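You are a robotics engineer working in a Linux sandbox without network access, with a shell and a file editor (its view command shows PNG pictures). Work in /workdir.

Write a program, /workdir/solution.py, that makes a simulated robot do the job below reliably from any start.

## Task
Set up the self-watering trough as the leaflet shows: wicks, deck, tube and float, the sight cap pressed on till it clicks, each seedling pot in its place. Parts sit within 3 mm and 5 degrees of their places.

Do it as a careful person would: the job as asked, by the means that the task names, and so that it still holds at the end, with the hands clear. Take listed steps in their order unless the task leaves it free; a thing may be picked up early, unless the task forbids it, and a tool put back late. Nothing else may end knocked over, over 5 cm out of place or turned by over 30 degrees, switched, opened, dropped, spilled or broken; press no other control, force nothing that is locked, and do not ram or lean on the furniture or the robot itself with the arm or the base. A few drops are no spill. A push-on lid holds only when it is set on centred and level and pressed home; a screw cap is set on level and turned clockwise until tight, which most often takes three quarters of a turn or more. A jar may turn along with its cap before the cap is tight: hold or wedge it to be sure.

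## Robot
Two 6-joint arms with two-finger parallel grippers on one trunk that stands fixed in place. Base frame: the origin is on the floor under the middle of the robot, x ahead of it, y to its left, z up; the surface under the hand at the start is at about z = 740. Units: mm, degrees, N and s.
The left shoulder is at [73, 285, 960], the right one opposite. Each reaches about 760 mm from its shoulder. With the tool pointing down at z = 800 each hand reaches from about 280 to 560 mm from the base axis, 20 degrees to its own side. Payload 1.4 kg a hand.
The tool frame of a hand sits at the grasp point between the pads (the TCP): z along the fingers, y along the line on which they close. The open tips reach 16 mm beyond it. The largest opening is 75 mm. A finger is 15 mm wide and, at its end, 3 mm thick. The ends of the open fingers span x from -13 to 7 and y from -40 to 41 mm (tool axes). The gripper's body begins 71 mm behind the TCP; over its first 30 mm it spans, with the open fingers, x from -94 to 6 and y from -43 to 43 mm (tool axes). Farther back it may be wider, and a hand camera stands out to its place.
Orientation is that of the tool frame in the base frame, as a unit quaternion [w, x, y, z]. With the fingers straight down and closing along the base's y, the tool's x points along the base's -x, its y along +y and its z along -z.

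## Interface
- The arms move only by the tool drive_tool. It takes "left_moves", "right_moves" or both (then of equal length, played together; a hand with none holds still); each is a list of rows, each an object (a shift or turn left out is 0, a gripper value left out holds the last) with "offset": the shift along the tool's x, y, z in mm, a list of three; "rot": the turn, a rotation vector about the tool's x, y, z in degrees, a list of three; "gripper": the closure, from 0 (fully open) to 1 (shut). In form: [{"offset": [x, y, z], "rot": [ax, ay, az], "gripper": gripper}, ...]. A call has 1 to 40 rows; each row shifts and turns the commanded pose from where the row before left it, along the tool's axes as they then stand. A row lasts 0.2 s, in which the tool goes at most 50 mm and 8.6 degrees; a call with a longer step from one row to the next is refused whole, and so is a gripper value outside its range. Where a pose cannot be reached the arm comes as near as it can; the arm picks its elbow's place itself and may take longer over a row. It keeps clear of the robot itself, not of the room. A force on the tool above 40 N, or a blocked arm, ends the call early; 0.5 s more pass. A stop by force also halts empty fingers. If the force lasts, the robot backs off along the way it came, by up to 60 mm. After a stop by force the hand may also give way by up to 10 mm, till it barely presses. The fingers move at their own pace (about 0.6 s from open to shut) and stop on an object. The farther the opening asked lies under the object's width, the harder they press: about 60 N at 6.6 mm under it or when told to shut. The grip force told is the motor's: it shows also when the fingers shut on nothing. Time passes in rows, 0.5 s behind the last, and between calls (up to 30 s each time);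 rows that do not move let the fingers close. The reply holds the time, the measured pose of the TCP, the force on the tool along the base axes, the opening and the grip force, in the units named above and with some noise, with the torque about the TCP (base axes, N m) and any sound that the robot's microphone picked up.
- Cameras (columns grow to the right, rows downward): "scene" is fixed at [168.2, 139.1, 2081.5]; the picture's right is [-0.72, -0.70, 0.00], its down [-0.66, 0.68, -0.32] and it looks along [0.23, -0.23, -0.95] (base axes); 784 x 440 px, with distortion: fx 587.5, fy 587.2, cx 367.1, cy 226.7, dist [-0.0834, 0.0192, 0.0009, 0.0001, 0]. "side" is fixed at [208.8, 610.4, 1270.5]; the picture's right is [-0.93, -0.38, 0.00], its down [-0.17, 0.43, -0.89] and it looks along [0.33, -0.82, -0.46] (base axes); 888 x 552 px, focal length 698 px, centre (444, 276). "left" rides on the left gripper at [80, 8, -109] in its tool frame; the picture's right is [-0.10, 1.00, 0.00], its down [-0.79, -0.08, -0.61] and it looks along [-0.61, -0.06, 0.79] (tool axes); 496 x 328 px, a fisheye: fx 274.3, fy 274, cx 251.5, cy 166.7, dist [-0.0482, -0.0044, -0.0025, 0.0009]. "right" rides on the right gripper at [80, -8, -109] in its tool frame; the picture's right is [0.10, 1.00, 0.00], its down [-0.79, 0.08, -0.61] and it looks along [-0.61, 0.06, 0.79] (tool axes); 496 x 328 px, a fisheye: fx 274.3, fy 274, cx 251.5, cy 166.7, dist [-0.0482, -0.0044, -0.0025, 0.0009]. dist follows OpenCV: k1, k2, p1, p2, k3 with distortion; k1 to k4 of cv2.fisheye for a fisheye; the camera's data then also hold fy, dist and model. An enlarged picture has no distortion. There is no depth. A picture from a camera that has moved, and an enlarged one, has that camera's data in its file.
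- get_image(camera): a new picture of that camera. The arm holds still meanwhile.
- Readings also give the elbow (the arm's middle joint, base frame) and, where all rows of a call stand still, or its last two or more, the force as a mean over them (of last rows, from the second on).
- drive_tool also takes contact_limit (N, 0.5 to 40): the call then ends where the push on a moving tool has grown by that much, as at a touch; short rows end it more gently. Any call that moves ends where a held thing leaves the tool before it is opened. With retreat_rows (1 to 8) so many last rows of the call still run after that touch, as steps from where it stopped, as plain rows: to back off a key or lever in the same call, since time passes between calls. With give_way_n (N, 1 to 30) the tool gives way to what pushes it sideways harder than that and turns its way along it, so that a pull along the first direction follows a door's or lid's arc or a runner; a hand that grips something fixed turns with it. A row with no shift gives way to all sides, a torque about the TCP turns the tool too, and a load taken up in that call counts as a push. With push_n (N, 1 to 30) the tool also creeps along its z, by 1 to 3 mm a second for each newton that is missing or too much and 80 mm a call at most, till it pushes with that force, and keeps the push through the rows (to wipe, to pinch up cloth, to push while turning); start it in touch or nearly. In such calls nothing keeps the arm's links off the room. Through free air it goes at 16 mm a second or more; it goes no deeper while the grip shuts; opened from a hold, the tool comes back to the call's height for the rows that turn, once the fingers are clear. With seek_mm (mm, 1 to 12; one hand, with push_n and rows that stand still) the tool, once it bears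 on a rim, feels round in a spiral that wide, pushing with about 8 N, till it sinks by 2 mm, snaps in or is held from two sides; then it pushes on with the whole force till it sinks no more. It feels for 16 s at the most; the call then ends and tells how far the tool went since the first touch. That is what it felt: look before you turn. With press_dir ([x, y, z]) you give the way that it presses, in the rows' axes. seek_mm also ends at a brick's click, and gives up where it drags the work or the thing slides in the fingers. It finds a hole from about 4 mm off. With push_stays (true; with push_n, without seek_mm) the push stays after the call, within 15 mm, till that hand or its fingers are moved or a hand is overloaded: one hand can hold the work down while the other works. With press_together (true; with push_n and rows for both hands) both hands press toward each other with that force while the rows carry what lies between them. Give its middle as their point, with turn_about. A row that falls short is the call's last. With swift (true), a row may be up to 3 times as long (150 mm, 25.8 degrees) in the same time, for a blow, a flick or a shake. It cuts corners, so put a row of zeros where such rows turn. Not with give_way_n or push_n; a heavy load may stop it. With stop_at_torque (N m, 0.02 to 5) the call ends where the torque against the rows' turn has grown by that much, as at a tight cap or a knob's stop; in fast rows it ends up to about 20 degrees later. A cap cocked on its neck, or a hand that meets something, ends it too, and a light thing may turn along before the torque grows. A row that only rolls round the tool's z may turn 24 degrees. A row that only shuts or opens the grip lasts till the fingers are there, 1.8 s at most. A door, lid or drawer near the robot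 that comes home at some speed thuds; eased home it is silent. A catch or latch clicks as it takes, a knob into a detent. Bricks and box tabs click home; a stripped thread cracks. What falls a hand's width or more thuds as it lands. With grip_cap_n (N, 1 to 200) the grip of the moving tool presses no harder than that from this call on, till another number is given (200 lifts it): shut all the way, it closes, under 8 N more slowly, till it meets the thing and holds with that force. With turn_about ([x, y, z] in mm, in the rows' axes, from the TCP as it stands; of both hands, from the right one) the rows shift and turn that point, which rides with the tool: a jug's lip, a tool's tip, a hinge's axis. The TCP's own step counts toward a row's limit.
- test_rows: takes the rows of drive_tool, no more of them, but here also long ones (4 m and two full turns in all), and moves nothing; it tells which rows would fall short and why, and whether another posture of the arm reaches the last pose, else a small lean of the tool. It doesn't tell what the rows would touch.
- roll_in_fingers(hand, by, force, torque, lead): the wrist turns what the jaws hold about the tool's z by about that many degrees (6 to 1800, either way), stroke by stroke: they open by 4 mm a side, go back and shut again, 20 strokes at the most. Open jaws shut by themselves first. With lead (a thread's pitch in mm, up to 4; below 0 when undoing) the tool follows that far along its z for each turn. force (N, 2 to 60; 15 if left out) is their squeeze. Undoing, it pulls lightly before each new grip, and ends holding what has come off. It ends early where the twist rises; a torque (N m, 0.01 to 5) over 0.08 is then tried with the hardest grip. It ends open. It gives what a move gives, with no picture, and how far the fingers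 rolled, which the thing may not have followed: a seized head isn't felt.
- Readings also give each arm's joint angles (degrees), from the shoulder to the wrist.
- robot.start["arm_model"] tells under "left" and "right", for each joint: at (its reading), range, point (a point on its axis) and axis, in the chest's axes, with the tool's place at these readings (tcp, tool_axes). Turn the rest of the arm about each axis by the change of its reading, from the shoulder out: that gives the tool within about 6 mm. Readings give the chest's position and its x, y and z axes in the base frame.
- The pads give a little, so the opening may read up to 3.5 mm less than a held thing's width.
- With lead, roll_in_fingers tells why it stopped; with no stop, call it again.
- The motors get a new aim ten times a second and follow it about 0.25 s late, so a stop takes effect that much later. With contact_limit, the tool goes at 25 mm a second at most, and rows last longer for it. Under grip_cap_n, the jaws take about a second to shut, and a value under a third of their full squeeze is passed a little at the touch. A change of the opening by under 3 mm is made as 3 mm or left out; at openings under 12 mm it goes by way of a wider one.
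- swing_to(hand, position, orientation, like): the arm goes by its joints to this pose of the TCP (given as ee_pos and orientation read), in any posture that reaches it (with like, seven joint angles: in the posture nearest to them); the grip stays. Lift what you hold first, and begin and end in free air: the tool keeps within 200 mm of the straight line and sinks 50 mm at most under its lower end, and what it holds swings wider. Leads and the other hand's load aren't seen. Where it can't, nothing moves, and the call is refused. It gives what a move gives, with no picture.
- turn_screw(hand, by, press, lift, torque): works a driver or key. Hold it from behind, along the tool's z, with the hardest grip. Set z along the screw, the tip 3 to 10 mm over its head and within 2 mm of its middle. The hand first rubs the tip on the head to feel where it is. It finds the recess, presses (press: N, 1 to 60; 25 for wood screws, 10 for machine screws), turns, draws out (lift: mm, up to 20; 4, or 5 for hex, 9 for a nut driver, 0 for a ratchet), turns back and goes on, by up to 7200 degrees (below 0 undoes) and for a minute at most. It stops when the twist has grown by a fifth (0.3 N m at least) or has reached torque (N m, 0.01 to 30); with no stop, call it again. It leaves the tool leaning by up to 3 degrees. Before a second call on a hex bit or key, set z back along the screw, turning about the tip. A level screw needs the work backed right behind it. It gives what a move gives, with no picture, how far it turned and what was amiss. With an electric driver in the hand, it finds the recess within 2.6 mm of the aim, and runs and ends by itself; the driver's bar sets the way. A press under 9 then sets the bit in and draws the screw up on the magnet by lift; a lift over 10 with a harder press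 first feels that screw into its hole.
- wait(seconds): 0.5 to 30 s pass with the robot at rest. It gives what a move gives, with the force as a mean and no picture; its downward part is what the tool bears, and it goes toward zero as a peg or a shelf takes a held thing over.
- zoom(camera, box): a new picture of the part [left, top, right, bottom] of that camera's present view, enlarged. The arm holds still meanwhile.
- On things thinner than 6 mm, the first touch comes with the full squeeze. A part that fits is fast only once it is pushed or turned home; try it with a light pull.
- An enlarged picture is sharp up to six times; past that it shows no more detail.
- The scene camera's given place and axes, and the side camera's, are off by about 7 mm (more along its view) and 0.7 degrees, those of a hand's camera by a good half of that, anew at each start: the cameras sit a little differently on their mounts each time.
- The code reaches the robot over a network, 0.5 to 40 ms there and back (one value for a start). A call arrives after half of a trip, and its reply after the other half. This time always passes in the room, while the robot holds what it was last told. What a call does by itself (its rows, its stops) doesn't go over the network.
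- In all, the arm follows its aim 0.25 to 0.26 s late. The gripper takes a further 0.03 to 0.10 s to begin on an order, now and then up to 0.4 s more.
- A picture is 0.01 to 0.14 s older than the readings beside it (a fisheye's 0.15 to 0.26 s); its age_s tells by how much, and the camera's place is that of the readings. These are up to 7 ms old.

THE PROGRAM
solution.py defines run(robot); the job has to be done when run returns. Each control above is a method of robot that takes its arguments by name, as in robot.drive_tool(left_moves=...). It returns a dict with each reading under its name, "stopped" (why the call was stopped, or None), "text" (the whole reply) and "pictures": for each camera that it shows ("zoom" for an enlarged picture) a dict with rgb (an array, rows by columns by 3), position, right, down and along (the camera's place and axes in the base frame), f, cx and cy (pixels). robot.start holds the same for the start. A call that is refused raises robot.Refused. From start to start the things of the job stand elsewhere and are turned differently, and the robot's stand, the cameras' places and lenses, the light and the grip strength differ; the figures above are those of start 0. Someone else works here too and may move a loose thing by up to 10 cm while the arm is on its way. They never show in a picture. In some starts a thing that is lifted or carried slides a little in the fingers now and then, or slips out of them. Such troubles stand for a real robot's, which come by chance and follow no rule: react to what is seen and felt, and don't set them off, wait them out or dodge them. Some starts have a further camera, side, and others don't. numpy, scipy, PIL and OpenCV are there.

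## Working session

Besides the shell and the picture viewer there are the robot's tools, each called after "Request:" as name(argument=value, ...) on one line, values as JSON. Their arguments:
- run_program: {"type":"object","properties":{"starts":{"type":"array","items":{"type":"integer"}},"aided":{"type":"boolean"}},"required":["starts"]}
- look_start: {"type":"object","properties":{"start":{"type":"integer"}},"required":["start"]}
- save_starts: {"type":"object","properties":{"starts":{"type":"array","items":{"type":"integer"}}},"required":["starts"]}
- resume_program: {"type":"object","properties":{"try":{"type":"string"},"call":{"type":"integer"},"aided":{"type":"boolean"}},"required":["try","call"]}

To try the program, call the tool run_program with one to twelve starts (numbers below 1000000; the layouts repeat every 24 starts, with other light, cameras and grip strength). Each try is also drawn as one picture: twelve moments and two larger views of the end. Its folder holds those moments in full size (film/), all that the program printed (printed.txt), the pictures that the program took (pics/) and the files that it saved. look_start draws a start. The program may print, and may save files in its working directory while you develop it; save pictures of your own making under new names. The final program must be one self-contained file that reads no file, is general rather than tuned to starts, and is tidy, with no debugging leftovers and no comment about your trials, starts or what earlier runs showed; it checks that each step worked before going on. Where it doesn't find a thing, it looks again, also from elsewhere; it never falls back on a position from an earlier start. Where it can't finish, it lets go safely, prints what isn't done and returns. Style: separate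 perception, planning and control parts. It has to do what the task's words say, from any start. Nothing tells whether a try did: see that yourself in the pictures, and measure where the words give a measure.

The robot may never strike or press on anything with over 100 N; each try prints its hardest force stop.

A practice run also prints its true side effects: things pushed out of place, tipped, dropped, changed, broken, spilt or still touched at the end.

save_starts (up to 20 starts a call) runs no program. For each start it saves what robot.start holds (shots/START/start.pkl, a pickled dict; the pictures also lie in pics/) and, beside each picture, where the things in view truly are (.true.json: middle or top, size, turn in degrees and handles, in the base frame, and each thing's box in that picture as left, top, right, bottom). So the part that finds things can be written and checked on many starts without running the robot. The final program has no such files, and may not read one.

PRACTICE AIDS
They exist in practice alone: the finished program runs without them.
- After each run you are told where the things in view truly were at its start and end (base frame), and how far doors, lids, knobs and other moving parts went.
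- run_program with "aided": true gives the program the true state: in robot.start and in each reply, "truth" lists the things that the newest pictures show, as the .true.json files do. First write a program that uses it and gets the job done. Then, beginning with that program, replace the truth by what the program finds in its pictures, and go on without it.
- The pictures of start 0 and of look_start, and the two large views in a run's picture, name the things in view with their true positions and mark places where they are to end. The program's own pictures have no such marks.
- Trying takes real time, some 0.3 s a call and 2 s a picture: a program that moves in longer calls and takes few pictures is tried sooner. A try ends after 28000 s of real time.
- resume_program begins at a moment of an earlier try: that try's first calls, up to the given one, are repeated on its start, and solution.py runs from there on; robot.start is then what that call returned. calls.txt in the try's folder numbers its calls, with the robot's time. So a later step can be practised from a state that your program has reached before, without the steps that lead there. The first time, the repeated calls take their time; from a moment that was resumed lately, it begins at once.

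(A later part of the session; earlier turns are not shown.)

```bash
cd /workdir; grep -v "settle\|  m[0-9-]" runs/015*/out.txt | cut -c1-200 | tail -120
```

```text
   look_in c538 -> None rel [-0.57  1.08 49.24] off 1.83 lean 0.3
   lower c539 -> False to 39.6 rel [ 2.24 -0.08 45.93] off 2.21 lean 0.5 F [2.  0.2 3.3]
   look_in c540 -> None rel [ 2.75  0.99 46.31] off 3.10 lean 0.6
   look_in c545 -> None rel [ 0.62  0.37 48.07] off 1.12 lean 0.2
   look_in c551 -> None rel [-0.86  0.32 46.47] off 1.31 lean 0.2
   look_in c557 -> None rel [-0.25 -0.23 47.04] off 0.49 lean 0.1
   lower c558 -> True to 39.6 rel [ 0.25 -0.38 40.94] off 0.23 lean 0.1 F [1.9 0.3 0. ]
   look_in c561 -> None rel [-1.06  0.37 13.51] off 1.20 lean 0.2
   lower c562 -> False to 4 rel [ 0.56 -0.18 10.16] off 0.55 lean 0.1 F [ 0.  -0.1  3.2]
   look_in c563 -> None rel [ 0.64  0.4  10.23] off 0.82 lean 0.2
   look_in c566 -> None rel [ 0.62  0.3  13.86] off 0.77 lean 0.1
   lower c567 -> True to 4 rel [-1.76  0.1   3.96] off 1.77 lean 0.3 F [-0.6 -0.2 -0.7]
release [c567 1077s] F [-0.6 -0.2 -0.7]
   inspect c572 -> None tube rel [-0.82  0.05 -0.56] off 0.83 lean 0.4
CHECKPOINT 572 fetch
approach [c572 1084s] float right az 30 tilt 15 at [ 336. -147.  831.] -> az -0 tilt 15 at [ 534. -300.  851.] seat
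take [c575 1089s] float right az 30 tilt 14 at [ 336. -146.  829.] w 13 play 7.0
   take c592 -> None gap 12.1 slip [ 3.21  1.12 -2.22 -2.4  -5.27 67.41]
CHECKPOINT 592 deliver
insert [c593 1116s] az 73 tilt 10 at [ 538. -299.  923.] drop 10 gap 12.1
   look_in c602 -> None rel [ 3.37  7.36 76.02] off 8.08 lean 1.3
   look_in c606 -> None rel [ 2.41  6.11 75.03] off 6.56 lean 0.5
   look_in c611 -> None rel [ 2.06  4.75 74.83] off 5.22 lean 0.5
   look_in c617 -> None rel [ 3.96  5.71 73.96] off 7.42 lean 2.5
   lower c618 -> False to 64 rel [ 3.06 -3.77 68.59] off 5.41 lean 0.9 F [1.2 0.3 2.3]
   look_in c619 -> None rel [ 4.31 -5.6  68.82] off 7.59 lean 2.0
   look_in c626 -> None rel [ 1.64  6.73 75.3 ] off 7.11 lean 0.8
   look_in c631 -> None rel [ 1.59  4.41 73.26] off 5.47 lean 2.3
   look_in c637 -> None rel [ 1.6   3.1  72.38] off 4.66 lean 0.5
   look_in c641 -> None rel [ 2.04  2.96 73.6 ] off 5.09 lean 0.3
   lower c642 -> False to 64 rel [ 3.15 -1.12 70.45] off 4.92 lean 0.6 F [2.9 0.2 4.1]
   look_in c643 -> None rel [ 4.5  -0.24 70.79] off 6.55 lean 1.9
   look_in c646 -> None rel [ 2.6   5.4  73.88] off 7.78 lean 2.4
   look_in c652 -> None rel [ 3.59 -1.82 71.28] off 5.86 lean 2.2
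   look_in c656 -> None rel [ 2.43  5.17 74.05] off 7.53 lean 0.4
   look_in c662 -> None rel [ 1.97  4.   73.85] off 6.48 lean 2.2
   lower c663 -> False to 64 rel [ 3.65 -1.56 70.86] off 5.95 lean 1.0 F [ 1.8 -0.3  2.6]
   look_in c664 -> None rel [ 5.   -3.7  70.41] off 7.80 lean 2.1
   look_in c671 -> None rel [ 2.05  1.35 73.06] off 4.89 lean 0.1
   look_in c675 -> None rel [ 1.5   0.35 73.24] off 4.00 lean 0.1
   look_in c680 -> None rel [ 2.03  4.1  75.29] off 6.67 lean 0.4
   look_in c684 -> None rel [ 2.29  4.46 72.36] off 7.10 lean 2.6
   lower c685 -> False to 64 rel [ 2.62 -1.07 71.08] off 4.94 lean 0.8 F [ 0.9 -0.3  3. ]
   look_in c686 -> None rel [ 3.89 -1.1  71.56] off 6.26 lean 1.6
   look_in c692 -> None rel [ 2.9   5.58 73.09] off 8.45 lean 2.4
   look_in c698 -> None rel [ 2.66 -1.62 70.87] off 5.07 lean 2.1
   look_in c704 -> None rel [ 1.69  4.06 72.42] off 6.61 lean 0.3
   look_in c710 -> None rel [ 2.68  0.24 72.72] off 5.36 lean 0.1
   lower c711 -> False to 64 rel [ 2.52 -1.   70.09] off 4.95 lean 0.7 F [ 1.6 -0.8  3. ]
   look_in c712 -> None rel [ 4.84 -0.36 70.21] off 7.30 lean 0.7
   look_in c716 -> None rel [ 2.75  2.34 73.36] off 6.28 lean 2.4
   look_in c722 -> None rel [-0.07 -0.24 72.56] off 2.68 lean 1.5
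   look_in c725 -> None rel [ 1.98  3.06 71.77] off 6.18 lean 0.3
   look_in c728 -> None rel [ 2.79  4.05 72.62] off 7.50 lean 2.4
   lower c729 -> False to 64 rel [ 2.88 -3.13 70.88] off 5.83 lean 1.0 F [-3.6 -0.9 -0.4]
   look_in c730 -> None rel [ 5.1  -4.   70.95] off 8.21 lean 2.5
   look_in c733 -> None rel [ 2.15  3.03 73.3 ] off 6.37 lean 2.3
   look_in c735 -> None rel [ 1.22 -1.31 72.62] off 3.88 lean 1.9
   look_in c739 -> None rel [ 2.3   6.13 72.99] off 8.83 lean 2.5
   look_in c745 -> None rel [ 1.13 -1.58 71.57] off 3.78 lean 2.0
   lower c746 -> False to 64 rel [ 2.18 -1.97 70.81] off 4.85 lean 0.6 F [ 1.1 -0.4  2.4]
   look_in c747 -> None rel [ 4.27  1.69 71.32] off 7.45 lean 0.6
   look_in c754 -> None rel [ 2.12  0.5  73.35] off 5.09 lean 0.1
   look_in c760 -> None rel [ 1.82  4.59 72.99] off 7.38 lean 2.6
   look_in c766 -> None rel [ 1.97 -1.9  71.01] off 4.71 lean 2.0
   look_in c772 -> None rel [ 2.05  1.45 71.01] off 5.41 lean 0.1
   lower c773 -> False to 64 rel [ 1.87 -0.99 70.71] off 4.55 lean 0.7 F [1.4 0.9 2.1]
   look_in c774 -> None rel [ 4.25  4.63 72.73] off 9.17 lean 2.7
!! Looking again: the float doesn't go in
survey [c776 1381s] 
   survey c785 -> None []
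CHECKPOINT 785 deliver
insert [c786 1396s] az 12 tilt 16 at [ 537. -305.  919.] drop 10 gap 12.2
   look_in c795 -> None rel [ 1.11  0.68 70.72] off 1.16 lean 0.2
   look_in c799 -> None rel [ 2.25  0.79 72.65] off 2.30 lean 2.1
   look_in c805 -> None rel [ 8.39 -2.01 76.99] off 8.73 lean 0.9
   look_in c811 -> None rel [-0.22 -0.43 71.07] off 0.72 lean 0.3
   lower c812 -> False to 64 rel [ 1.73 -0.06 69.17] off 1.78 lean 0.6 F [-0.6  0.4  0.5]
   look_in c813 -> None rel [ 2.21 -0.62 68.9 ] off 2.40 lean 0.6
   look_in c820 -> None rel [ 0.05 -4.45 73.44] off 4.70 lean 0.4
   look_in c824 -> None rel [ 9.05  0.52 77.26] off 9.17 lean 1.6
   look_in c828 -> None rel [ 5.84  0.37 74.42] off 5.94 lean 0.9
   look_in c834 -> None rel [ 4.64  0.05 75.81] off 4.76 lean 0.7
   lower c835 -> False to 64 rel [-0.37  0.22 71.22] off 0.36 lean 0.4 F [-0.6  0.3  3.4]
   look_in c836 -> None rel [ 0.32 -0.31 70.93] off 0.52 lean 0.4
   look_in c842 -> None rel [ 0.34 -0.31 71.09] off 0.53 lean 0.1
   lower c843 -> False to 64 rel [ 1.81 -0.22 70.68] off 1.94 lean 0.5 F [ 2.3 -1.2  4.1]
   look_in c844 -> None rel [ 8.42 -0.09 74.25] off 8.53 lean 1.6
   look_in c848 -> None rel [ 4.75 -0.46 74.57] off 4.88 lean 0.6
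   look_in c854 -> None rel [ 1.88  0.27 73.84] off 2.06 lean 2.1
   look_in c859 -> None rel [-0.19 -0.4  72.66] off 0.22 lean 0.3
   lower c860 -> False to 64 rel [-0.72  0.45 72.03] off 0.88 lean 0.3 F [-1.   0.1  4.4]
   look_in c861 -> None rel [-0.23  0.09 71.97] off 0.31 lean 0.3
   look_in c863 -> None rel [ 5.4  -0.94 75.31] off 5.53 lean 1.2
   look_in c869 -> None rel [ 4.63 -1.61 75.78] off 4.87 lean 0.9
   look_in c875 -> None rel [ 4.19 -1.72 75.62] off 4.49 lean 0.8
   look_in c881 -> None rel [ 4.44 -1.42 75.63] off 4.63 lean 0.8
   lower c882 -> False to 64 rel [ 1.37 -0.1  73.58] off 1.46 lean 0.9 F [ 1.7 -0.1  9. ]
   look_in c883 -> None rel [ 4.97 -0.96 75.42] off 5.04 lean 1.3
   look_in c889 -> None rel [ 4.7  -0.86 75.68] off 4.75 lean 0.6
   look_in c895 -> None rel [ 4.2  -0.92 75.78] off 4.22 lean 0.8
   look_in c901 -> None rel [-0.48 -0.8  74.25] off 0.57 lean 0.1
   lower c902 -> False to 64 rel [-0.87  0.48 72.92] off 1.29 lean 0.5 F [ 1.3 -0.5 12.9]
   look_in c903 -> None rel [-0.46  0.35 72.91] off 0.95 lean 0.6
   look_in c910 -> None rel [-0.47  0.28 73.05] off 0.90 lean 0.4
   look_in c911 -> None rel [-0.46  0.26 73.07] off 0.87 lean 0.4
   look_in c912 -> None rel [-0.46  0.24 73.09] off 0.86 lean 0.4
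   look_in c913 -> None rel [-0.45  0.24 73.11] off 0.86 lean 0.4
   lower c914 -> False to 64 rel [-0.61  1.32 73.1 ] off 1.91 lean 0.2 F [ 1.8 -0.1 14.2]
   look_in c915 -> None rel [ 4.55 -0.35 75.56] off 4.53 lean 1.2
   look_in c922 -> None rel [ 3.87 -0.45 75.63] off 3.83 lean 0.9
   look_in c928 -> None rel [ 3.45 -0.6  75.82] off 3.39 lean 0.7
   look_in c934 -> None rel [ 3.32 -0.62 75.64] off 3.24 lean 0.7
   look_in c940 -> None rel [ 3.83 -0.1  75.57] off 3.74 lean 0.7
   lower c941 -> False to 64 rel [ 2.61  0.99 72.82] off 2.95 lean 1.2 F [-0.8 -0.3 17.2]
   look_in c942 -> None rel [ 6.2   0.07 72.33] off 6.14 lean 3.8
!! Looking again: the float doesn't go in
survey [c944 1619s] 
   survey c953 -> None []
END 954 1630 s, cpu 89
```

```bash
cd /workdir && grep -v "settle\|  m[0-9-]" runs/015*/out.txt | cut -c1-150 | head -130; grep -c zoom runs/015*/calls.txt
```

```text
survey [c10 17s] 
   survey c19 -> None []
CHECKPOINT 24 fetch
approach [c24 94s] wick right az 10 tilt 22 at [ 418. -220.  777.] -> az 10 tilt 22 at [ 533. -232.  785.] seat
take [c27 104s] wick right az 10 tilt 22 at [ 419. -221.  777.] w 14 play 7.0
   take c45 -> None gap 12.9 slip [  1.63  -0.     1.35  -0.1   -1.12 -10.08]
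CHECKPOINT 45 deliver
insert [c47 135s] az 10 tilt 21 at [ 533. -233.  845.] drop 0 gap 12.9
   look_in c51 -> None rel [ 0.45 -0.06 11.75] off 0.42 lean 0.2
   lower c52 -> True to 4 rel [-0.38  0.33  3.47] off 0.51 lean 0.2 F [-1.6 -0.9 -0.3]
   lower c53 -> True to 0 rel [-0.16 -0.06  0.79] off 0.18 lean 0.1 F [-0.2  0.1 -0.3]
release [c53 146s] F [-0.2  0.1 -0.3]
   inspect c58 -> None wick rel [0. 0. 0.] off 0.00 lean 0.0
CHECKPOINT 58 fetch
approach [c58 154s] wick right az 20 tilt 22 at [ 435. -256.  777.] -> az 20 tilt 22 at [ 530. -155.  786.] seat
take [c62 164s] wick right az 20 tilt 22 at [ 435. -256.  777.] w 14 play 7.0
   take c75 -> None gap 12.9 slip [  0.8    0.15   0.36   0.09  -0.7  -19.9 ]
CHECKPOINT 75 deliver
insert [c77 188s] az 20 tilt 21 at [ 529. -155.  847.] drop 0 gap 12.9
   look_in c81 -> None rel [ 1.09 -1.3  12.19] off 1.67 lean 0.3
   look_in c87 -> None rel [-0.15 -1.5  10.35] off 1.51 lean 0.2
   look_in c89 -> None rel [ 1.25 -0.58 12.24] off 1.35 lean 0.1
   look_in c93 -> None rel [ 0.52 -0.46 11.52] off 0.67 lean 0.1
   lower c94 -> False to 4 rel [1.27 0.7  7.89] off 1.43 lean 0.4 F [-1.  -0.9  0.7]
   look_in c95 -> None rel [2.5  0.37 7.45] off 2.50 lean 0.5
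   look_in c101 -> None rel [ 0.07  0.39 11.5 ] off 0.39 lean 0.2
   lower c102 -> False to 4 rel [1.69 1.15 7.89] off 2.03 lean 0.6 F [ 0.1 -0.1 -0.6]
   look_in c103 -> None rel [2.55 0.73 7.62] off 2.63 lean 0.6
   look_in c108 -> None rel [-0.25 -0.25 11.55] off 0.39 lean 0.1
   lower c109 -> False to 4 rel [2.11 1.15 6.8 ] off 2.38 lean 0.6 F [0.2 0.6 1.4]
   look_in c110 -> None rel [3.   0.78 6.47] off 3.09 lean 0.6
   look_in c114 -> None rel [ 0.06 -0.05 12.65] off 0.06 lean 0.2
   lower c115 -> False to 4 rel [2.31 1.21 7.68] off 2.59 lean 0.6 F [-1.3 -0.8 -0.1]
   look_in c116 -> None rel [3.05 0.94 7.29] off 3.17 lean 0.7
   look_in c120 -> None rel [ 0.21  0.03 10.75] off 0.18 lean 0.1
   lower c121 -> False to 4 rel [1.33 0.94 7.57] off 1.61 lean 0.4 F [-0.3 -1.2 -0.2]
   look_in c122 -> None rel [2.31 0.7  7.58] off 2.40 lean 0.5
   look_in c126 -> None rel [ 1.16  0.33 11.82] off 1.17 lean 0.3
   lower c127 -> False to 4 rel [1.67 0.84 7.62] off 1.85 lean 0.3 F [-0.7 -0.9  0.1]
   look_in c128 -> None rel [2.85 0.23 7.39] off 2.84 lean 0.4
   look_in c131 -> None rel [-0.08 -0.84 10.36] off 0.85 lean 0.3
   lower c132 -> False to 4 rel [3.88 1.44 9.8 ] off 4.11 lean 0.8 F [0.1 0.6 0.9]
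   look_in c133 -> None rel [5.36 0.81 9.9 ] off 5.39 lean 0.8
   look_in c138 -> None rel [ 1.44  0.01 12.23] off 1.41 lean 0.1
   look_in c140 -> None rel [ 0.04 -0.47 12.6 ] off 0.47 lean 0.3
   lower c141 -> False to 4 rel [2.14 0.78 8.85] off 2.25 lean 0.7 F [0.4 0.4 0.5]
   look_in c142 -> None rel [2.92 0.55 9.58] off 2.94 lean 2.1
!! Looking again: the wick doesn't go in
survey [c144 299s] 
   survey c153 -> None []
CHECKPOINT 153 deliver
insert [c154 319s] az 20 tilt 20 at [ 532. -153.  850.] drop 0 gap 12.9
   look_in c162 -> None rel [ 0.64 -0.55 11.64] off 0.82 lean 0.2
   lower c163 -> True to 4 rel [1.03 0.6  4.85] off 1.18 lean 0.3 F [-0.4  0.2  0.4]
   lower c164 -> True to 0 rel [ 0.35  0.37 -0.2 ] off 0.51 lean 0.3 F [-0.6  0.7  1.4]
release [c164 334s] F [-0.6  0.7  1.4]
   inspect c169 -> None wick rel [0. 0. 0.] off 0.00 lean 0.0
CHECKPOINT 169 fetch
approach [c169 342s] wick right az 70 tilt 15 at [ 384. -255.  778.] -> az 20 tilt 15 at [529. -95. 786.] seat
take [c172 349s] wick right az 70 tilt 15 at [ 385. -255.  777.] w 14 play 7.0
   take c185 -> None gap 12.9 slip [  0.01   0.12  -0.04   0.72  -0.92 -70.07]
CHECKPOINT 185 deliver
insert [c186 375s] az 20 tilt 14 at [532. -95. 850.] drop 0 gap 12.9
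   look_in c191 -> None rel [ 0.54 -0.12  9.62] off 0.53 lean 0.0
   lower c192 -> True to 4 rel [0.7  0.29 5.52] off 0.75 lean 0.2 F [0.  0.4 0.4]
   lower c193 -> True to 0 rel [0.27 0.08 0.28] off 0.28 lean 0.1 F [1.  0.1 0.3]
release [c193 389s] F [1.  0.1 0.3]
   inspect c198 -> None wick rel [0. 0. 0.] off 0.00 lean 0.0
CHECKPOINT 198 fetch
approach [c198 398s] deck left az 51 tilt 22 at [556. 129. 765.] -> az -105 tilt 22 at [426.  79. 765.] stop
take [c202 414s] deck left az 50 tilt 29 at [565. 120. 765.] w 12 play 7.0
   take c219 -> None gap 11.6 slip [ 0.11  0.63 -1.8   0.08  0.    0.21]
CHECKPOINT 219 deliver
set_down [c220 448s] az -90 tilt 29 at [426.  81. 797.] gap 11.6
release [c226 458s] F [-1.1 -0.2  0.8]
CHECKPOINT 228 fetch
approach [c228 461s] deck right az 90 tilt 15 at [425.  72. 766.] -> az 1 tilt 15 at [ 536. -203.  816.] seat
take [c233 483s] deck right az 90 tilt 15 at [426.  73. 766.] w 12 play 7.0
   take c253 -> None gap 11.6 slip [-0.05 -0.12 -2.18 -0.03  0.2   0.1 ]
CHECKPOINT 253 deliver
insert [c254 519s] az 1 tilt 15 at [ 537. -201.  845.] drop 0 gap 11.4
   look_in c259 -> None rel [ 1.94  0.32 15.76] off 2.31 lean 0.4
   look_in c263 -> None rel [ 1.15 -0.45 13.49] off 1.34 lean 0.0
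   look_in c265 -> None rel [ 0.28 -0.65 12.92] off 0.76 lean 0.2
   lower c266 -> True to 6 rel [-0.47 -0.05  5.86] off 0.54 lean 0.0 F [ 1.2  0.1 -0.8]
   lower c267 -> True to 0 rel [-0.28 -0.27  1.41] off 0.45 lean 0.2 F [-0.8  0.9  1.1]
release [c267 540s] F [-0.8  0.9  1.1]
!! the deck doesn't sit right
   inspect c272 -> None deck rel [ 3.17 -3.85  5.44] off 5.18 lean 0.7
CHECKPOINT 272 fetch
approach [c272 548s] tube right az 10 tilt 8 at [ 265. -268.  808.] -> az 50 tilt 7 at [ 539. -304.  823.] seat
take [c275 557s] tube right az 10 tilt 8 at [ 265. -268.  808.] w 24 play 7.0
   take c288 -> None gap 23.1 slip [  0.28   0.04  -0.47   0.     0.1  -10.25]
CHECKPOINT 288 deliver
insert [c289 583s] az 50 tilt 7 at [ 540. -305.  887.] drop 0 gap 23.1
   look_in c298 -> None rel [-1.4  -0.35 48.6 ] off 2.03 lean 0.3
   look_in c300 -> None rel [ 0.92  0.07 48.26] off 0.41 lean 0.1
   lower c301 -> False to 39.6 rel [ 3.85  0.2  45.35] off 3.33 lean 0.9 F [1.7 0.3 2.9]
   look_in c302 -> None rel [ 3.91 -0.12 45.9 ] off 3.42 lean 0.7
   look_in c305 -> None rel [-0.02  0.36 47.47] off 0.57 lean 0.3
   lower c306 -> False to 39.6 rel [ 3.65 -0.1  45.67] off 3.16 lean 0.7 F [2.5 0.9 4.3]
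   look_in c307 -> None rel [ 4.26  0.84 45.59] off 3.83 lean 0.6
   look_in c312 -> None rel [ 0.43 -0.14 47.39] off 0.36 lean 0.3
   lower c313 -> False to 39.6 rel [ 3.27 -0.25 45.74] off 2.81 lean 0.7 F [3.8 0.2 2.3]
   look_in c314 -> None rel [ 3.69  0.05 45.54] off 3.24 lean 0.6
   look_in c318 -> None rel [-1.1  -2.21 49.06] off 2.90 lean 1.6
   look_in c322 -> None rel [ 0.4   1.   48.46] off 0.80 lean 0.3
   look_in c328 -> None rel [-0.42 -0.15 47.56] off 0.97 lean 0.2
   look_in c334 -> None rel [ 2.22 -0.21 50.17] off 1.77 lean 0.2
   lower c335 -> False to 39.6 rel [ 3.38 -0.27 47.  ] off 2.95 lean 1.1 F [0.8 0.8 2.8]
   look_in c336 -> None rel [ 4.33 -0.26 47.26] off 3.89 lean 1.0
   look_in c338 -> None rel [ 1.32 -0.61 47.74] off 1.17 lean 0.2
   look_in c344 -> None rel [ 1.31 -0.27 47.62] off 0.97 lean 0.2
   look_in c350 -> None rel [-0.44 -0.08 48.34] off 0.96 lean 0.3
   look_in c356 -> None rel [-0.06  0.76 47.91] off 0.77 lean 0.3
   lower c357 -> False to 39.6 rel [ 2.63  0.44 46.73] off 2.18 lean 0.5 F [0.7 0.6 3.9]
   look_in c358 -> None rel [ 3.75  0.42 47.18] off 3.29 lean 0.5
   look_in c365 -> None rel [ 1.67  0.49 46.93] off 1.24 lean 0.3
   look_in c371 -> None rel [ 2.06  0.39 49.08] off 1.59 lean 0.2
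   look_in c377 -> None rel [ 1.39  0.12 46.85] off 0.93 lean 0.1
   look_in c383 -> None rel [ 0.14  0.21 46.76] off 0.33 lean 0.2
   lower c384 -> False to 39.6 rel [-0.25  0.5  46.5 ] off 0.78 lean 0.2 F [0.3 0.4 4.6]
   look_in c385 -> None rel [ 0.73  0.26 46.74] off 0.27 lean 0.1
   look_in c389 -> None rel [ 1.03  0.22 47.18] off 0.56 lean 0.1
   lower c390 -> False to 39.6 rel [ 2.93  0.24 46.7 ] off 2.46 lean 0.4 F [ 1.7 -0.5  2.3]
   look_in c391 -> None rel [ 3.99  0.15 47.  ] off 3.52 lean 0.4
   look_in c398 -> None rel [-0.2  -0.76 47.05] off 1.17 lean 0.4
   look_in c401 -> None rel [ 1.16 -0.54 46.73] off 1.02 lean 0.1
   look_in c407 -> None rel [ 1.98  0.55 49.11] off 1.53 lean 0.2
   look_in c413 -> None rel [ 0.62  0.58 48.07] off 0.39 lean 0.2
287
```

```bash
cd /workdir && cat > dev/t_drive.py <<'EOF'
from lib import *
def stream(p):
    f=open(p,'rb'); L=[]
    while True:
        try: L.append(pickle.load(f))
        except EOFError: return L
def load_drive(run,start,side='right'):
    st=pickle.load(open(f'/workdir/shots/{start}/start.pkl','rb')); arm=Arm(st['arm_model'][side],np.array(st['chest position']))
    w,x,y,z=st[side+'_orientation']; est=true=frame(Rotation.from_quat([x,y,z,w]).as_matrix(),st[side+'_ee_pos']); doubt=4.0; out=[]
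    for d in stream(f'/workdir/runs/{run}/drive.pkl'):
        if d['side']!=side: continue
        miss=twist_between(arm.pose(d['goal']),d['told']); sent=d['aim']
        if not d['k'].get('touching'):
            doubt+=0.08+np.abs(d['goal']-d['q0']).max()/40+(np.linalg.norm(miss[:3])/5)**4; g=doubt/(doubt+1); doubt=g
            sent=d['aim']@inv(frame(rot(g*miss[3:]),g*miss[:3]))
        true=true@inv(est)@sent; est=d['aim']; d.update(true=true,sent=sent,q=arm.solve(d['told'])[0],qa=arm.solve(true)[0],qs=arm.solve(sent)[0]); out.append(d)
    return arm,out
if __name__=='__main__':
    arm,D=load_drive('015_start3',3); np.set_printoptions(precision=2,suppress=True,linewidth=250,floatmode='fixed',sign=' ')
    for d in D:
        if int(sys.argv[1])<=d['call']<=int(sys.argv[2]): print(d['call'],d['n'],'T' if d['k'].get('touching') else ' ','want',d['goal']-d['q0'],'did',d['q']-d['q0'],'lag',d['qa']-d['q'],'F',np.round(d['force'],0))
EOF
cd dev; python3 t_drive.py 96 135
```

```text
96 1   want [ 0.04 -0.54 -0.35  1.38 -0.00  0.04] did [-0.21 -0.42 -0.67  1.95 -0.16 -0.02] lag [ 0.31 -0.55  0.06 -0.31  0.03  0.24] F [ 4.00  2.00 -2.00]
97 1   want [ 0.23 -0.10  0.35 -0.68  0.21  0.17] did [ 0.34  0.07 -0.10 -0.32  0.12  0.07] lag [ 0.16 -0.48  0.52 -0.65  0.19  0.39] F [ 4.00  1.00 -0.00]
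98 1   want [-0.12 -0.17  0.45 -0.37  0.09  0.08] did [-0.11 -0.05  0.34 -0.53  0.05  0.23] lag [-0.05 -0.57  0.31 -0.24  0.06  0.11] F [ 0.00  0.00  0.00]
99 1   want [-0.02 -0.11  0.11  0.15  0.04 -0.16] did [-0.04  0.03 -0.07  0.52 -0.09 -0.13] lag [ 0.07 -0.53  0.36 -0.36  0.11 -0.01] F [-1.00  0.00  0.00]
100 1   want [ 0.02 -0.13  0.18 -0.37  0.13 -0.03] did [ 0.03 -0.13  0.24 -0.34  0.06  0.14] lag [ 0.07 -0.46  0.21 -0.48  0.16 -0.05] F [-1.00  1.00  0.00]
102 3 T want [ 0.05  0.57  0.83 -1.51  0.22 -0.03] did [ 0.16  0.08  0.95 -1.74  0.31  0.03] lag [ 0.01  0.52  0.12 -0.21  0.09  0.02] F [ 0.00 -0.00 -1.00]
104 1   want [ 0.01 -0.47 -0.47  1.53  0.02  0.00] did [ 0.13 -0.39 -0.23  1.53  0.11  0.06] lag [-0.04 -0.65 -0.21 -0.06 -0.08  0.05] F [ 0.00  0.00  0.00]
105 1   want [-0.12 -0.05 -0.23 -0.06 -0.11 -0.09] did [-0.13  0.01 -0.51 -0.09 -0.07 -0.00] lag [-0.07 -0.44  0.23 -0.28 -0.17 -0.07] F [ 1.00  0.00 -1.00]
106 1   want [ 0.01 -0.06  0.28  0.03 -0.05 -0.09] did [ 0.09 -0.17  0.56 -0.01  0.08 -0.03] lag [-0.05 -0.28 -0.01 -0.17 -0.22 -0.07] F [ 0.00  0.00  0.00]
107 1   want [-0.09  0.12 -0.27  0.05 -0.13 -0.06] did [-0.06  0.03 -0.06  0.02 -0.00  0.06] lag [-0.09 -0.01 -0.26 -0.16 -0.33 -0.12] F [-1.00  0.00 -1.00]
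109 3 T want [ 0.05  0.70  0.60 -1.40  0.07  0.02] did [ 0.12  0.42  0.61 -1.70  0.10  0.00] lag [-0.04  0.33  0.11 -0.12 -0.08  0.05] F [ 0.00  1.00  1.00]
111 1   want [ 0.02 -0.68 -0.37  1.63  0.03  0.01] did [ 0.11 -0.50 -0.34  1.76  0.12  0.01] lag [-0.07 -0.73 -0.13 -0.16 -0.19  0.02] F [ 0.00  0.00 -1.00]
112 1   want [-0.09 -0.15 -0.00 -0.20 -0.12 -0.05] did [-0.07 -0.09 -0.03 -0.59 -0.03  0.05] lag [-0.12 -0.60  0.03 -0.08 -0.33 -0.13] F [ 0.00  1.00 -1.00]
113 1   want [-0.02 -0.05  0.03  0.38 -0.09 -0.11] did [ 0.02 -0.10 -0.06  0.63 -0.07 -0.08] lag [-0.09 -0.36  0.12 -0.22 -0.26 -0.14] F [-0.00  0.00 -0.00]
115 3 T want [ 0.05  0.99  0.28 -1.09  0.11  0.01] did [ 0.13  0.64  0.19 -1.26  0.22  0.19] lag [-0.08  0.35  0.22 -0.25 -0.19 -0.19] F [-1.00 -1.00 -0.00]
117 1   want [ 0.03 -0.52 -0.47  1.67  0.07  0.00] did [ 0.04 -0.42 -0.42  1.71  0.05 -0.01] lag [-0.03 -0.71 -0.13 -0.07 -0.09 -0.02] F [ 0.00  0.00  0.00]
118 1   want [-0.01 -0.08 -0.04 -0.09  0.01 -0.02] did [-0.00 -0.06 -0.24 -0.04  0.07  0.11] lag [-0.07 -0.49  0.20 -0.37 -0.21 -0.16] F [ 1.00  0.00 -1.00]
119 1   want [-0.01 -0.02  0.20 -0.05 -0.06 -0.13] did [ 0.01 -0.13  0.68 -0.55  0.00  0.01] lag [-0.08 -0.26 -0.28  0.21 -0.29 -0.31] F [ 1.00  0.00 -1.00]
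121 3 T want [ 0.04  0.64  0.48 -1.08  0.10  0.01] did [ 0.08  0.24  0.47 -1.09  0.05  0.02] lag [-0.05  0.39  0.07 -0.30 -0.06 -0.10] F [-0.00 -1.00 -0.00]
123 1   want [ 0.03 -0.53 -0.32  1.33  0.07  0.00] did [ 0.23 -0.26 -0.57  1.76  0.10  0.18] lag [-0.24 -0.90  0.08 -0.35 -0.17 -0.27] F [-1.00 -1.00 -1.00]
124 1   want [-0.20 -0.27  0.27 -0.49 -0.04 -0.20] did [-0.35 -0.28  0.14 -0.54  0.00 -0.12] lag [-0.14 -0.69  0.28 -0.40 -0.30 -0.39] F [ 1.00  0.00 -1.00]
125 1   want [ 0.15  0.02  0.14  0.04 -0.05 -0.09] did [ 0.06 -0.10  0.45 -0.40 -0.38 -0.23] lag [ 0.14 -0.24 -0.17  0.25  0.07 -0.11] F [ 0.00  0.00  0.00]
127 3 T want [ 0.10  0.63  0.73 -1.21  0.25  0.01] did [ 0.15  0.45  0.27 -0.84  0.25 -0.00] lag [-0.01  0.12  0.55 -0.68  0.05 -0.11] F [-1.00 -1.00  0.00]
129 1   want [ 0.04 -0.75  0.06  1.04 -0.06  0.06] did [ 0.03 -0.58  0.09  1.03 -0.07  0.10] lag [-0.00 -0.84 -0.02  0.10 -0.16 -0.12] F [ 1.00 -1.00 -1.00]
130 1   want [ 0.02 -0.15 -0.03 -0.02  0.04  0.00] did [ 0.06  0.04 -0.10  0.08  0.11 -0.07] lag [-0.08 -0.84  0.03 -0.24 -0.17 -0.07] F [ 0.00 -0.00 -0.00]
132 3 T want [ 0.07  0.39  0.92 -1.61 -0.03  0.08] did [ 0.17  0.01  0.38 -1.44  0.16  0.09] lag [-0.10  0.22  0.63 -0.50 -0.36 -0.06] F [ 0.00  1.00  1.00]
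134 1   want [ 0.07 -0.61  0.30  1.13 -0.04  0.08] did [ 0.11 -0.58  0.25  1.43 -0.05  0.12] lag [-0.05 -0.79  0.16 -0.24 -0.16 -0.10] F [ 1.00  0.00 -1.00]
135 1   want [-0.06 -0.01  0.06 -0.32  0.00 -0.06] did [-0.17 -0.06  0.14 -1.03 -0.05 -0.06] lag [-0.00 -0.43 -0.05  0.28 -0.09 -0.18] F [ 1.00  1.00  0.00]
```

```bash
cd /workdir && cat > dev/e_servo2.py <<'EOF'
import pickle as _pk
def run(robot):
    b=Belief(); h=Hand(robot,'right',b); L=[]
    T=frame(tool_rotation(20,21),(530,-155,880)); q0=h.arm.solve(T)[0]
    h.send([h.arm.pose(q) for q in np.linspace(h.joints,q0,9)[1:]])
    def step(poses,tag,**k):
        h.send(poses,**k); L.append((tag,h.aim,h.tool.told,h.reply['time'],h.force,h.reply['right_torque']))
    for i in range(10): step([T],'zero1')
    for i in range(6): step([T]*5,'zero5')
    for i in range(4):
        h.reply=robot.wait(seconds=1.0); L.append(('wait',h.aim,h._readings()[0],h.reply['time'],h.force,h.reply['right_torque']))
    U=shifted(T,12*UP)
    for name,n,still in (('fast',1,0),('fast+3',1,3),('slow',12,0),('slow+3',12,3)):
        for i in range(8):
            step([U],'up'); step([blend(U,T,(j+1)/n) for j in range(n)]+[T]*still,name)
    for i in range(8):
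        step([U],'up'); step([blend(U,T,(j+1)/6) for j in range(6)],'contact',contact_limit=10)
    step([U],'up')
    for j in range(24): step([shifted(U,-(j+1)*UP)],'stair')
    _pk.dump((L,h.arm.__dict__),open('data.pkl','wb'))
EOF
python3 dev/build.py dev/e_servo2.py
```

```text
(no output)
```

Request:
run_program(starts=[3])

```text
start 3: the program ran to its end; ended at 157 s after 126 calls; force stops 0; side effects: none; picture: runs/016_start3/film.png
truly, at the start (base frame, mm): watering trough middle [536.0, -190.0, 771.0], turned -88.0 degrees; clay wick middle [386.0, -249.0, 758.0], turned -36.0 degrees; clay wick middle [439.0, -251.0, 758.0], turned -81.0 degrees; clay wick middle [422.0, -218.0, 758.0], turned -65.0 degrees; pot deck middle [559.0, 136.0, 754.0], turned 141.0 degrees; level tube middle [266.0, -261.0, 775.0], turned 39.0 degrees; level float middle [334.0, -137.0, 789.0], turned -82.0 degrees; pink seedling pot middle [502.0, -426.0, 787.0], turned -95.0 degrees; yellow seedling pot middle [419.0, -472.0, 787.0], turned 170.0 degrees; blue seedling pot middle [388.0, -312.0, 787.0], turned -120.0 degrees; sight cap middle [419.0, -150.0, 755.0], turned 22.0 degrees; parts block middle [329.0, -94.0, 748.0], turned -82.0 degrees; filter screen middle [438.0, -565.0, 757.0], turned -90.0 degrees; valve wheel middle [348.0, -615.0, 753.0], turned -90.0 degrees; filter bowl middle [533.0, -580.0, 767.0], turned -90.0 degrees
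truly, at the end (base frame, mm): watering trough middle [536.0, -190.0, 771.0], turned -88.0 degrees; clay wick middle [386.0, -249.0, 758.0], turned -36.0 degrees; clay wick middle [439.0, -251.0, 758.0], turned -81.0 degrees; clay wick middle [422.0, -218.0, 758.0], turned -65.0 degrees; pot deck middle [559.0, 136.0, 754.0], turned 141.0 degrees; level tube middle [266.0, -261.0, 775.0], turned 39.0 degrees; level float middle [334.0, -137.0, 789.0], turned -82.0 degrees; pink seedling pot middle [502.0, -426.0, 787.0], turned -95.0 degrees; yellow seedling pot middle [419.0, -472.0, 787.0], turned 170.0 degrees; blue seedling pot middle [388.0, -312.0, 787.0], turned -120.0 degrees; sight cap middle [419.0, -150.0, 755.0], turned 22.0 degrees; parts block middle [329.0, -94.0, 748.0], turned -82.0 degrees; trough leaflet middle [802.0, -178.0, 873.0], turned -92.0 degrees; filter screen middle [438.0, -565.0, 757.0], turned -90.0 degrees; filter bowl middle [533.0, -580.0, 767.0], turned -90.0 degrees
```

```bash
cd /workdir; cat > dev/t_servo2.py <<'EOF'
from lib import *
np.set_printoptions(precision=2,suppress=True,linewidth=250,floatmode='fixed',sign=' ')
L,A=pickle.load(open(glob.glob('/workdir/runs/016*')[0]+'/data.pkl','rb')); arm=Arm.__new__(Arm); arm.__dict__=A
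for tag in dict.fromkeys(l[0] for l in L):
    M=[l for l in L if l[0]==tag]; d=np.array([(l[2]-l[1])[:3,3] for l in M]); q=np.array([arm.solve(l[1])[0]-arm.solve(l[2])[0] for l in M])
    print(tag,len(M),'mean',d.mean(0),'std',d.std(0),'lag',q.mean(0),q.std(0))
    if tag in('zero1','zero5','wait','stair'): print(d.T.round(1))
EOF
cd dev; python3 t_servo2.py
```

```text
zero1 10 mean [-1.36 -2.08  0.25] std [ 0.07  0.07  0.05] lag [ 0.14  0.56 -0.91  0.41 -0.18 -0.16] [ 0.01  0.05  0.09  0.09  0.04  0.01]
[[-1.50 -1.40 -1.40 -1.40 -1.40 -1.30 -1.30 -1.30 -1.30 -1.30]
 [-2.20 -2.20 -2.10 -2.10 -2.10 -2.10 -2.00 -2.00 -2.00 -2.00]
 [ 0.20  0.20  0.20  0.20  0.20  0.30  0.30  0.30  0.30  0.30]]
zero5 6 mean [-1.12 -1.80  0.37] std [ 0.07  0.08  0.05] lag [ 0.14  0.59 -0.95  0.52 -0.10 -0.17] [ 0.01  0.02  0.05  0.02  0.00  0.01]
[[-1.20 -1.20 -1.10 -1.10 -1.10 -1.00]
 [-1.90 -1.90 -1.80 -1.80 -1.70 -1.70]
 [ 0.30  0.30  0.40  0.40  0.40  0.40]]
wait 4 mean [-0.95 -1.48  0.28] std [ 0.05  0.13  0.08] lag [ 0.11  0.52 -0.85  0.49 -0.11 -0.20] [ 0.01  0.02  0.03  0.01  0.01  0.01]
[[-1.00 -1.00 -0.90 -0.90]
 [-1.70 -1.40 -1.40 -1.40]
 [ 0.40  0.20  0.20  0.30]]
up 41 mean [-4.87 -2.43 -3.01] std [ 4.02  1.26  1.07] lag [ 0.06  0.93 -2.19  0.90 -0.14 -0.01] [ 0.07  0.91  1.44  0.37  0.04  0.07]
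fast 8 mean [ 0.48 -0.76  2.09] std [ 0.65  0.27  0.86] lag [ 0.07  0.42 -0.31  0.27 -0.13 -0.08] [ 0.04  0.05  0.16  0.12  0.02  0.03]
fast+3 8 mean [ 0.74 -0.55  3.04] std [ 0.40  0.27  0.51] lag [ 0.04  0.47 -0.20  0.21 -0.16 -0.08] [ 0.04  0.04  0.13  0.09  0.06  0.07]
slow 8 mean [-2.30 -1.29  1.09] std [ 1.34  0.35  0.69] lag [ 0.04  0.84 -1.20  0.49 -0.07  0.06] [ 0.02  0.32  0.47  0.14  0.02  0.04]
slow+3 8 mean [-7.21 -2.90  2.14] std [ 1.11  0.31  1.02] lag [ 0.05  1.95 -2.80  0.75 -0.06  0.07] [ 0.03  0.38  0.48  0.18  0.04  0.05]
contact 8 mean [-8.00 -3.12  4.97] std [ 0.49  0.20  0.44] lag [ 0.02  2.61 -3.31  0.93 -0.18 -0.00] [ 0.03  0.06  0.16  0.09  0.07  0.06]
stair 24 mean [-8.17 -3.31  4.07] std [ 0.50  0.55  1.91] lag [ 0.04  2.56 -3.43  1.04 -0.14  0.01] [ 0.08  0.22  0.18  0.13  0.08  0.06]
[[-9.30 -9.50 -8.80 -7.90 -7.50 -7.60 -8.10 -8.10 -8.00 -7.80 -8.10 -8.20 -8.70 -7.70 -7.70 -7.70 -8.40 -8.00 -8.00 -8.20 -8.40 -7.70 -8.10 -8.60]
 [-4.00 -3.40 -3.40 -4.00 -3.70 -2.90 -3.50 -3.10 -2.80 -3.80 -3.20 -2.50 -1.90 -2.90 -2.90 -2.70 -4.10 -3.10 -3.10 -3.70 -3.50 -3.30 -4.40 -3.50]
 [-0.90  0.00  1.10  2.50  3.40  3.30  2.70  3.80  3.90  4.40  4.00  3.50  3.60  4.80  5.80  5.70  5.10  5.90  7.00  5.40  5.50  6.20  5.70  5.30]]
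```

```bash
cd /workdir && cat >> dev/t_servo2.py <<'EOF'
print()
for i,l in enumerate(L[20:102]):
    if l[0]!='up': 
        u=L[20+i-1]; print(l[0],'up',(u[2]-u[1])[:3,3].round(1),'down',(l[2]-l[1])[:3,3].round(1),(rotvec(l[2][:3,:3]@l[1][:3,:3].T)/DEG).round(1),round(l[3]-u[3],1),np.round(l[4],1))
EOF
cd dev; python3 t_servo2.py | tail -41
```

```text
fast up [-0.10 -1.10 -2.00] down [ 1.50 -1.00  3.50] [ 0.10 -0.60 -0.20] 0.7 [ 2.00  0.50  2.10]
fast up [-0.70 -1.50 -3.10] down [ 1.00 -0.60  2.60] [ 0.10 -0.50 -0.20] 0.7 [ 1.70  1.00  1.30]
fast up [-0.50 -1.20 -2.40] down [ 0.80 -0.60  2.30] [ 0.00 -0.40 -0.20] 0.7 [ 0.20  0.60  0.40]
fast up [-0.50 -1.50 -2.70] down [ 0.70 -0.60  2.10] [ 0.10 -0.50 -0.20] 0.7 [ 0.80  0.70  1.40]
fast up [-1.40 -1.40 -3.60] down [-0.30 -1.30  1.20] [-0.00 -0.20 -0.20] 0.7 [ 1.70  0.20  1.10]
fast up [-0.90 -2.90 -3.10] down [-0.20 -0.70  0.90] [-0.00 -0.30 -0.10] 0.7 [ 1.10  0.70  1.60]
fast up [-1.00 -1.30 -2.90] down [-0.40 -0.40  1.20] [-0.00 -0.20 -0.10] 0.7 [-2.30 -0.90 -0.10]
fast up [-0.50 -1.30 -2.50] down [ 0.70 -0.90  2.90] [ 0.00 -0.40 -0.20] 0.7 [ 0.00  0.50  0.30]
fast+3 up [-1.50 -1.50 -3.60] down [ 0.20 -0.90  2.20] [ 0.00 -0.40 -0.10] 1.3 [ 0.00  1.20  0.30]
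fast+3 up [-1.40 -1.00 -3.30] down [ 0.70 -0.20  3.20] [-0.10 -0.50 -0.20] 1.3 [ 1.00  0.70 -0.10]
fast+3 up [-1.10 -1.40 -2.60] down [ 0.70 -0.40  3.30] [ 0.00 -0.50 -0.10] 1.3 [ 1.70  0.00 -0.40]
fast+3 up [-1.30 -0.70 -2.40] down [ 0.70 -0.90  2.30] [ 0.00 -0.40 -0.10] 1.3 [-1.60 -0.60 -0.20]
fast+3 up [-1.10 -0.70 -2.30] down [ 0.80 -0.30  3.10] [ 0.10 -0.50 -0.20] 1.3 [-0.20 -0.60  0.50]
fast+3 up [-0.40 -2.30 -2.20] down [ 0.20 -0.60  3.10] [ 0.00 -0.40 -0.20] 1.3 [-0.50 -0.50  0.10]
fast+3 up [-0.90 -1.40 -2.30] down [ 1.10 -0.30  3.90] [ 0.10 -0.50 -0.20] 1.3 [ 0.20  0.50  0.20]
fast+3 up [-0.80 -0.60 -2.50] down [ 1.50 -0.80  3.20] [ 0.10 -0.60 -0.20] 1.3 [ 1.20  1.00  0.50]
slow up [-0.90 -1.60 -3.30] down [ 0.00 -0.50  1.40] [-0.00 -0.30 -0.10] 2.9 [ 0.60  0.10  0.70]
slow up [-1.90 -0.90 -4.30] down [-0.90 -1.30  0.20] [-0.00 -0.20 -0.10] 3.0 [ 1.80  0.30 -0.20]
slow up [-2.20 -2.20 -4.60] down [-1.50 -1.20  0.50] [-0.10 -0.10  0.00] 2.9 [ 1.30  0.20  1.10]
slow up [-3.20 -2.30 -4.90] down [-2.70 -1.40  0.00] [-0.10 -0.10  0.00] 3.0 [-0.10  0.50 -0.40]
slow up [-3.70 -1.50 -4.80] down [-2.20 -1.20  1.90] [-0.00 -0.20  0.00] 3.0 [ 0.10  0.00 -0.50]
slow up [-4.00 -1.10 -3.80] down [-3.30 -1.30  1.40] [-0.10 -0.10  0.00] 3.0 [ 1.80  0.10  0.80]
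slow up [-5.40 -2.20 -5.10] down [-3.60 -1.70  1.50] [-0.00 -0.20  0.00] 3.0 [ 0.70  1.20  0.10]
slow up [-6.00 -1.70 -4.40] down [-4.20 -1.70  1.80] [-0.10 -0.10  0.00] 3.0 [ 0.40  0.20  0.10]
slow+3 up [-6.40 -4.20 -4.60] down [-5.80 -2.60  0.50] [-0.10  0.20  0.00] 3.6 [ 1.20  0.50  0.40]
slow+3 up [-6.70 -3.10 -4.00] down [-6.20 -2.60  1.20] [-0.10  0.20  0.00] 3.6 [ 0.30 -0.50  0.90]
slow+3 up [-7.90 -3.10 -4.20] down [-6.40 -3.00  1.70] [-0.20  0.10 -0.00] 3.6 [ 0.10  0.50  0.00]
slow+3 up [-7.80 -3.60 -2.90] down [-6.80 -2.90  1.60] [-0.10  0.20  0.00] 3.6 [ 1.10  0.50  0.20]
slow+3 up [-8.80 -4.50 -3.70] down [-7.00 -3.00  3.90] [-0.10 -0.10  0.00] 3.6 [ 0.40  0.10  0.50]
slow+3 up [-9.20 -4.00 -3.20] down [-7.80 -2.50  3.00] [-0.10 -0.10  0.00] 3.6 [ 0.90  0.30  0.50]
slow+3 up [-9.40 -4.30 -2.60] down [-8.50 -3.10  2.40] [-0.10  0.10 -0.10] 3.6 [ 1.20 -0.10 -0.10]
slow+3 up [-10.70  -3.60  -3.20] down [-9.20 -3.50  2.80] [-0.10  0.10  0.00] 3.6 [ 1.20  0.30  0.00]
contact up [-10.70  -4.00  -3.60] down [-9.00 -3.50  4.30] [-0.10 -0.10  0.00] 1.8 [-1.00 -0.20 -1.40]
contact up [-10.30  -4.20  -1.70] down [-8.30 -3.00  4.50] [-0.10 -0.30 -0.10] 1.8 [ 0.70  0.20  0.70]
contact up [-10.40  -3.80  -1.30] down [-8.30 -3.30  4.60] [-0.00 -0.20 -0.10] 1.8 [ 0.10 -0.30  0.10]
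contact up [-10.50  -3.30  -1.80] down [-8.00 -3.00  5.50] [-0.10 -0.30 -0.10] 1.8 [ 0.60 -0.10 -0.10]
contact up [-9.90 -2.90 -0.50] down [-7.90 -2.80  5.50] [-0.00 -0.30 -0.10] 1.8 [ 0.70 -0.60  0.00]
contact up [-10.50  -4.20  -2.20] down [-7.50 -3.20  5.40] [-0.10 -0.30 -0.10] 1.8 [ 3.40  0.80  0.00]
contact up [-10.70  -2.90  -1.90] down [-7.40 -3.20  4.90] [-0.10 -0.30 -0.10] 1.8 [ 1.30  0.10  0.00]
contact up [-9.20 -4.10 -1.50] down [-7.60 -3.00  5.10] [-0.10 -0.30 -0.00] 1.8 [ 3.30  1.80  0.30]
stair up [-9.20 -4.40 -1.70] down [-9.30 -4.00 -0.90] [-0.20  0.40 -0.10] 0.8 [-0.50  0.70 -0.40]
```

```bash
cd /workdir && cat > dev/vm.py <<'EOF'
from lib import *
def stream(p):
    f=open(p,'rb'); L=[]
    while True:
        try: L.append(pickle.load(f))
        except EOFError: return L
KINDS={k.name:k for k in (TROUGH,LEAFLET,BLOCK,WICK,DECK,TUBE,FLOAT,CAP,*POTS.values())}
def rundir(r): return sorted(glob.glob(f'/workdir/runs/{r}*'))[0]
def getview(run,call):
    p=f"{rundir(run)}/pics/{call:03d}_zoom"; j=json.load(open(p+'.json')); j['rgb']=cv2.imread(p+'.png')[:,:,::-1].copy(); return View(j)
def scr(m): return [(hand_shape(round(m['gap']*2)/2) if n=='hand' else KINDS[n].screen,p,g) for n,p,g in m['screens']]
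def meas(run): return stream(rundir(run)+'/meas.pkl')
if __name__=='__main__':
    run=sys.argv[1]; M=meas(run); ims=[]
    for c in sys.argv[2:]:
        raw=c.endswith('r'); c=int(c.rstrip('r')); v=getview(run,c); im=draw(v,[],gain=1.4)
        for m in M:
            if m['call']==c and not raw:
                for T,col in((m['T'],(255,120,0)),(m['fit'],(0,255,0))):
                    if T is not None:
                        for p in Samples(v,KINDS[m['kind']].shape,T,scr(m)).pixels: cv2.circle(im,tuple(np.round(p*16).astype(int)),18,col,-1,cv2.LINE_AA,4)
        cv2.putText(im,str(c),(5,18),0,0.6,(0,255,255),2); ims.append(im)
    grid(ims,min(3,len(ims)))
EOF
ls runs/015*/pics | head -4; grep "  m[0-9-]" runs/015*/out.txt | grep " c5[678] \| c27[12] \| c57[4-9] \| c5[89][0-9] " | cut -c1-150
```

```text
000_left.json
000_left.png
000_right.json
000_right.png
  m18 c57 trough/loose True n365 found 0.94 score 0.70 sur 2 d [-1.86  1.31  0.51] lean 0.2 at [ 536. -193.  740.]
  m19 c58 trough/loose True n36 found 0.94 score 0.70 sur 1 d [-0.13 -0.14 -0.  ] lean 0.1 at [ 535. -193.  740.]
  m- c58 wick/seated None
  m107 c271 trough/loose True n117 found 0.79 score 0.43 sur 15 d [-3.55  1.88 -5.93] lean 0.3 at [ 536. -203.  740.]
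  m108 c272 trough/loose True n155 found 0.63 score 0.40 sur 73 d [-0.56  1.56 -1.21] lean 0.8 at [ 535. -202.  740.]
  m109 c272 deck/seated True n176 found 0.88 score 0.67 sur 100 d [ 3.27 -4.09  5.47] lean 0.7 at [ 539. -206.  796.]
  m246 c574 float/loose True n116 found 0.98 score 0.70 sur 5 d [-7.08  2.55 -0.59] lean 2.6 at [ 336. -145.  745.]
  m247 c575 trough/loose True n59 found 0.68 score 0.51 sur 6 d [2.77 2.25 1.82] lean 0.6 at [ 539. -202.  740.]
  m248 c575 parts block/loose True n103 found 1.00 score 0.56 sur 15 d [-0.45  2.52  2.76] lean 0.9 at [ 331. -103.  740.]
  m249 c575 sight cap/loose True n149 found 0.77 score 0.46 sur 3 d [-2.25  1.4  -0.09] lean 0.4 at [ 396. -170.  757.]
  m250 c578 float/loose True n118 found 0.96 score 0.67 sur 5 d [-1.93 -1.23  1.01] lean 0.8 at [ 336. -146.  744.]
  m251 c582 float/loose True n118 found 0.97 score 0.67 sur 1 d [-1.79 -0.17  0.01] lean 0.4 at [ 336. -146.  744.]
  m252 c586 float/loose True n115 found 0.95 score 0.65 sur 4 d [-1.84  0.3   0.79] lean 0.8 at [ 335. -146.  744.]
  m253 c592 float/held True n127 found 0.75 score 0.48 sur 25 d [ 1.61  2.25 -2.31] lean 5.4 at [ 337. -144.  772.]
  m254 c594 float/held True n115 found 0.83 score 0.56 sur 217 d [-0.45 -2.69  4.7 ] lean 3.2 at [ 540. -304.  839.]
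  m255 c595 trough/loose True n116 found 0.58 score 0.35 sur 9 d [ 1.19 -0.16 -4.82] lean 0.5 at [ 540. -204.  740.]
  m256 c596 tube/seated True n35 found 1.00 score 0.69 sur 13 d [-2.8   0.45 -0.02] lean 0.5 at [ 539. -302.  757.]
```

```bash
cd /workdir/dev && python3 vm.py 015 58 271 272 586 592 594
```

```text
Traceback (most recent call last):
  File "/workdir/dev/vm.py", line 16, in <module>
    raw=c.endswith('r'); c=int(c.rstrip('r')); v=getview(run,c); im=draw(v,[],gain=1.4)
                                                 ~~~~~~~^^^^^^^
  File "/workdir/dev/vm.py", line 10, in getview
    p=f"{rundir(run)}/pics/{call:03d}_zoom"; j=json.load(open(p+'.json')); j['rgb']=cv2.imread(p+'.png')[:,:,::-1].copy(); return View(j)
                                                         ~~~~^^^^^^^^^^^
FileNotFoundError: [Errno 2] No such file or directory: '/workdir/runs/015_start3/pics/058_zoom.json'
```

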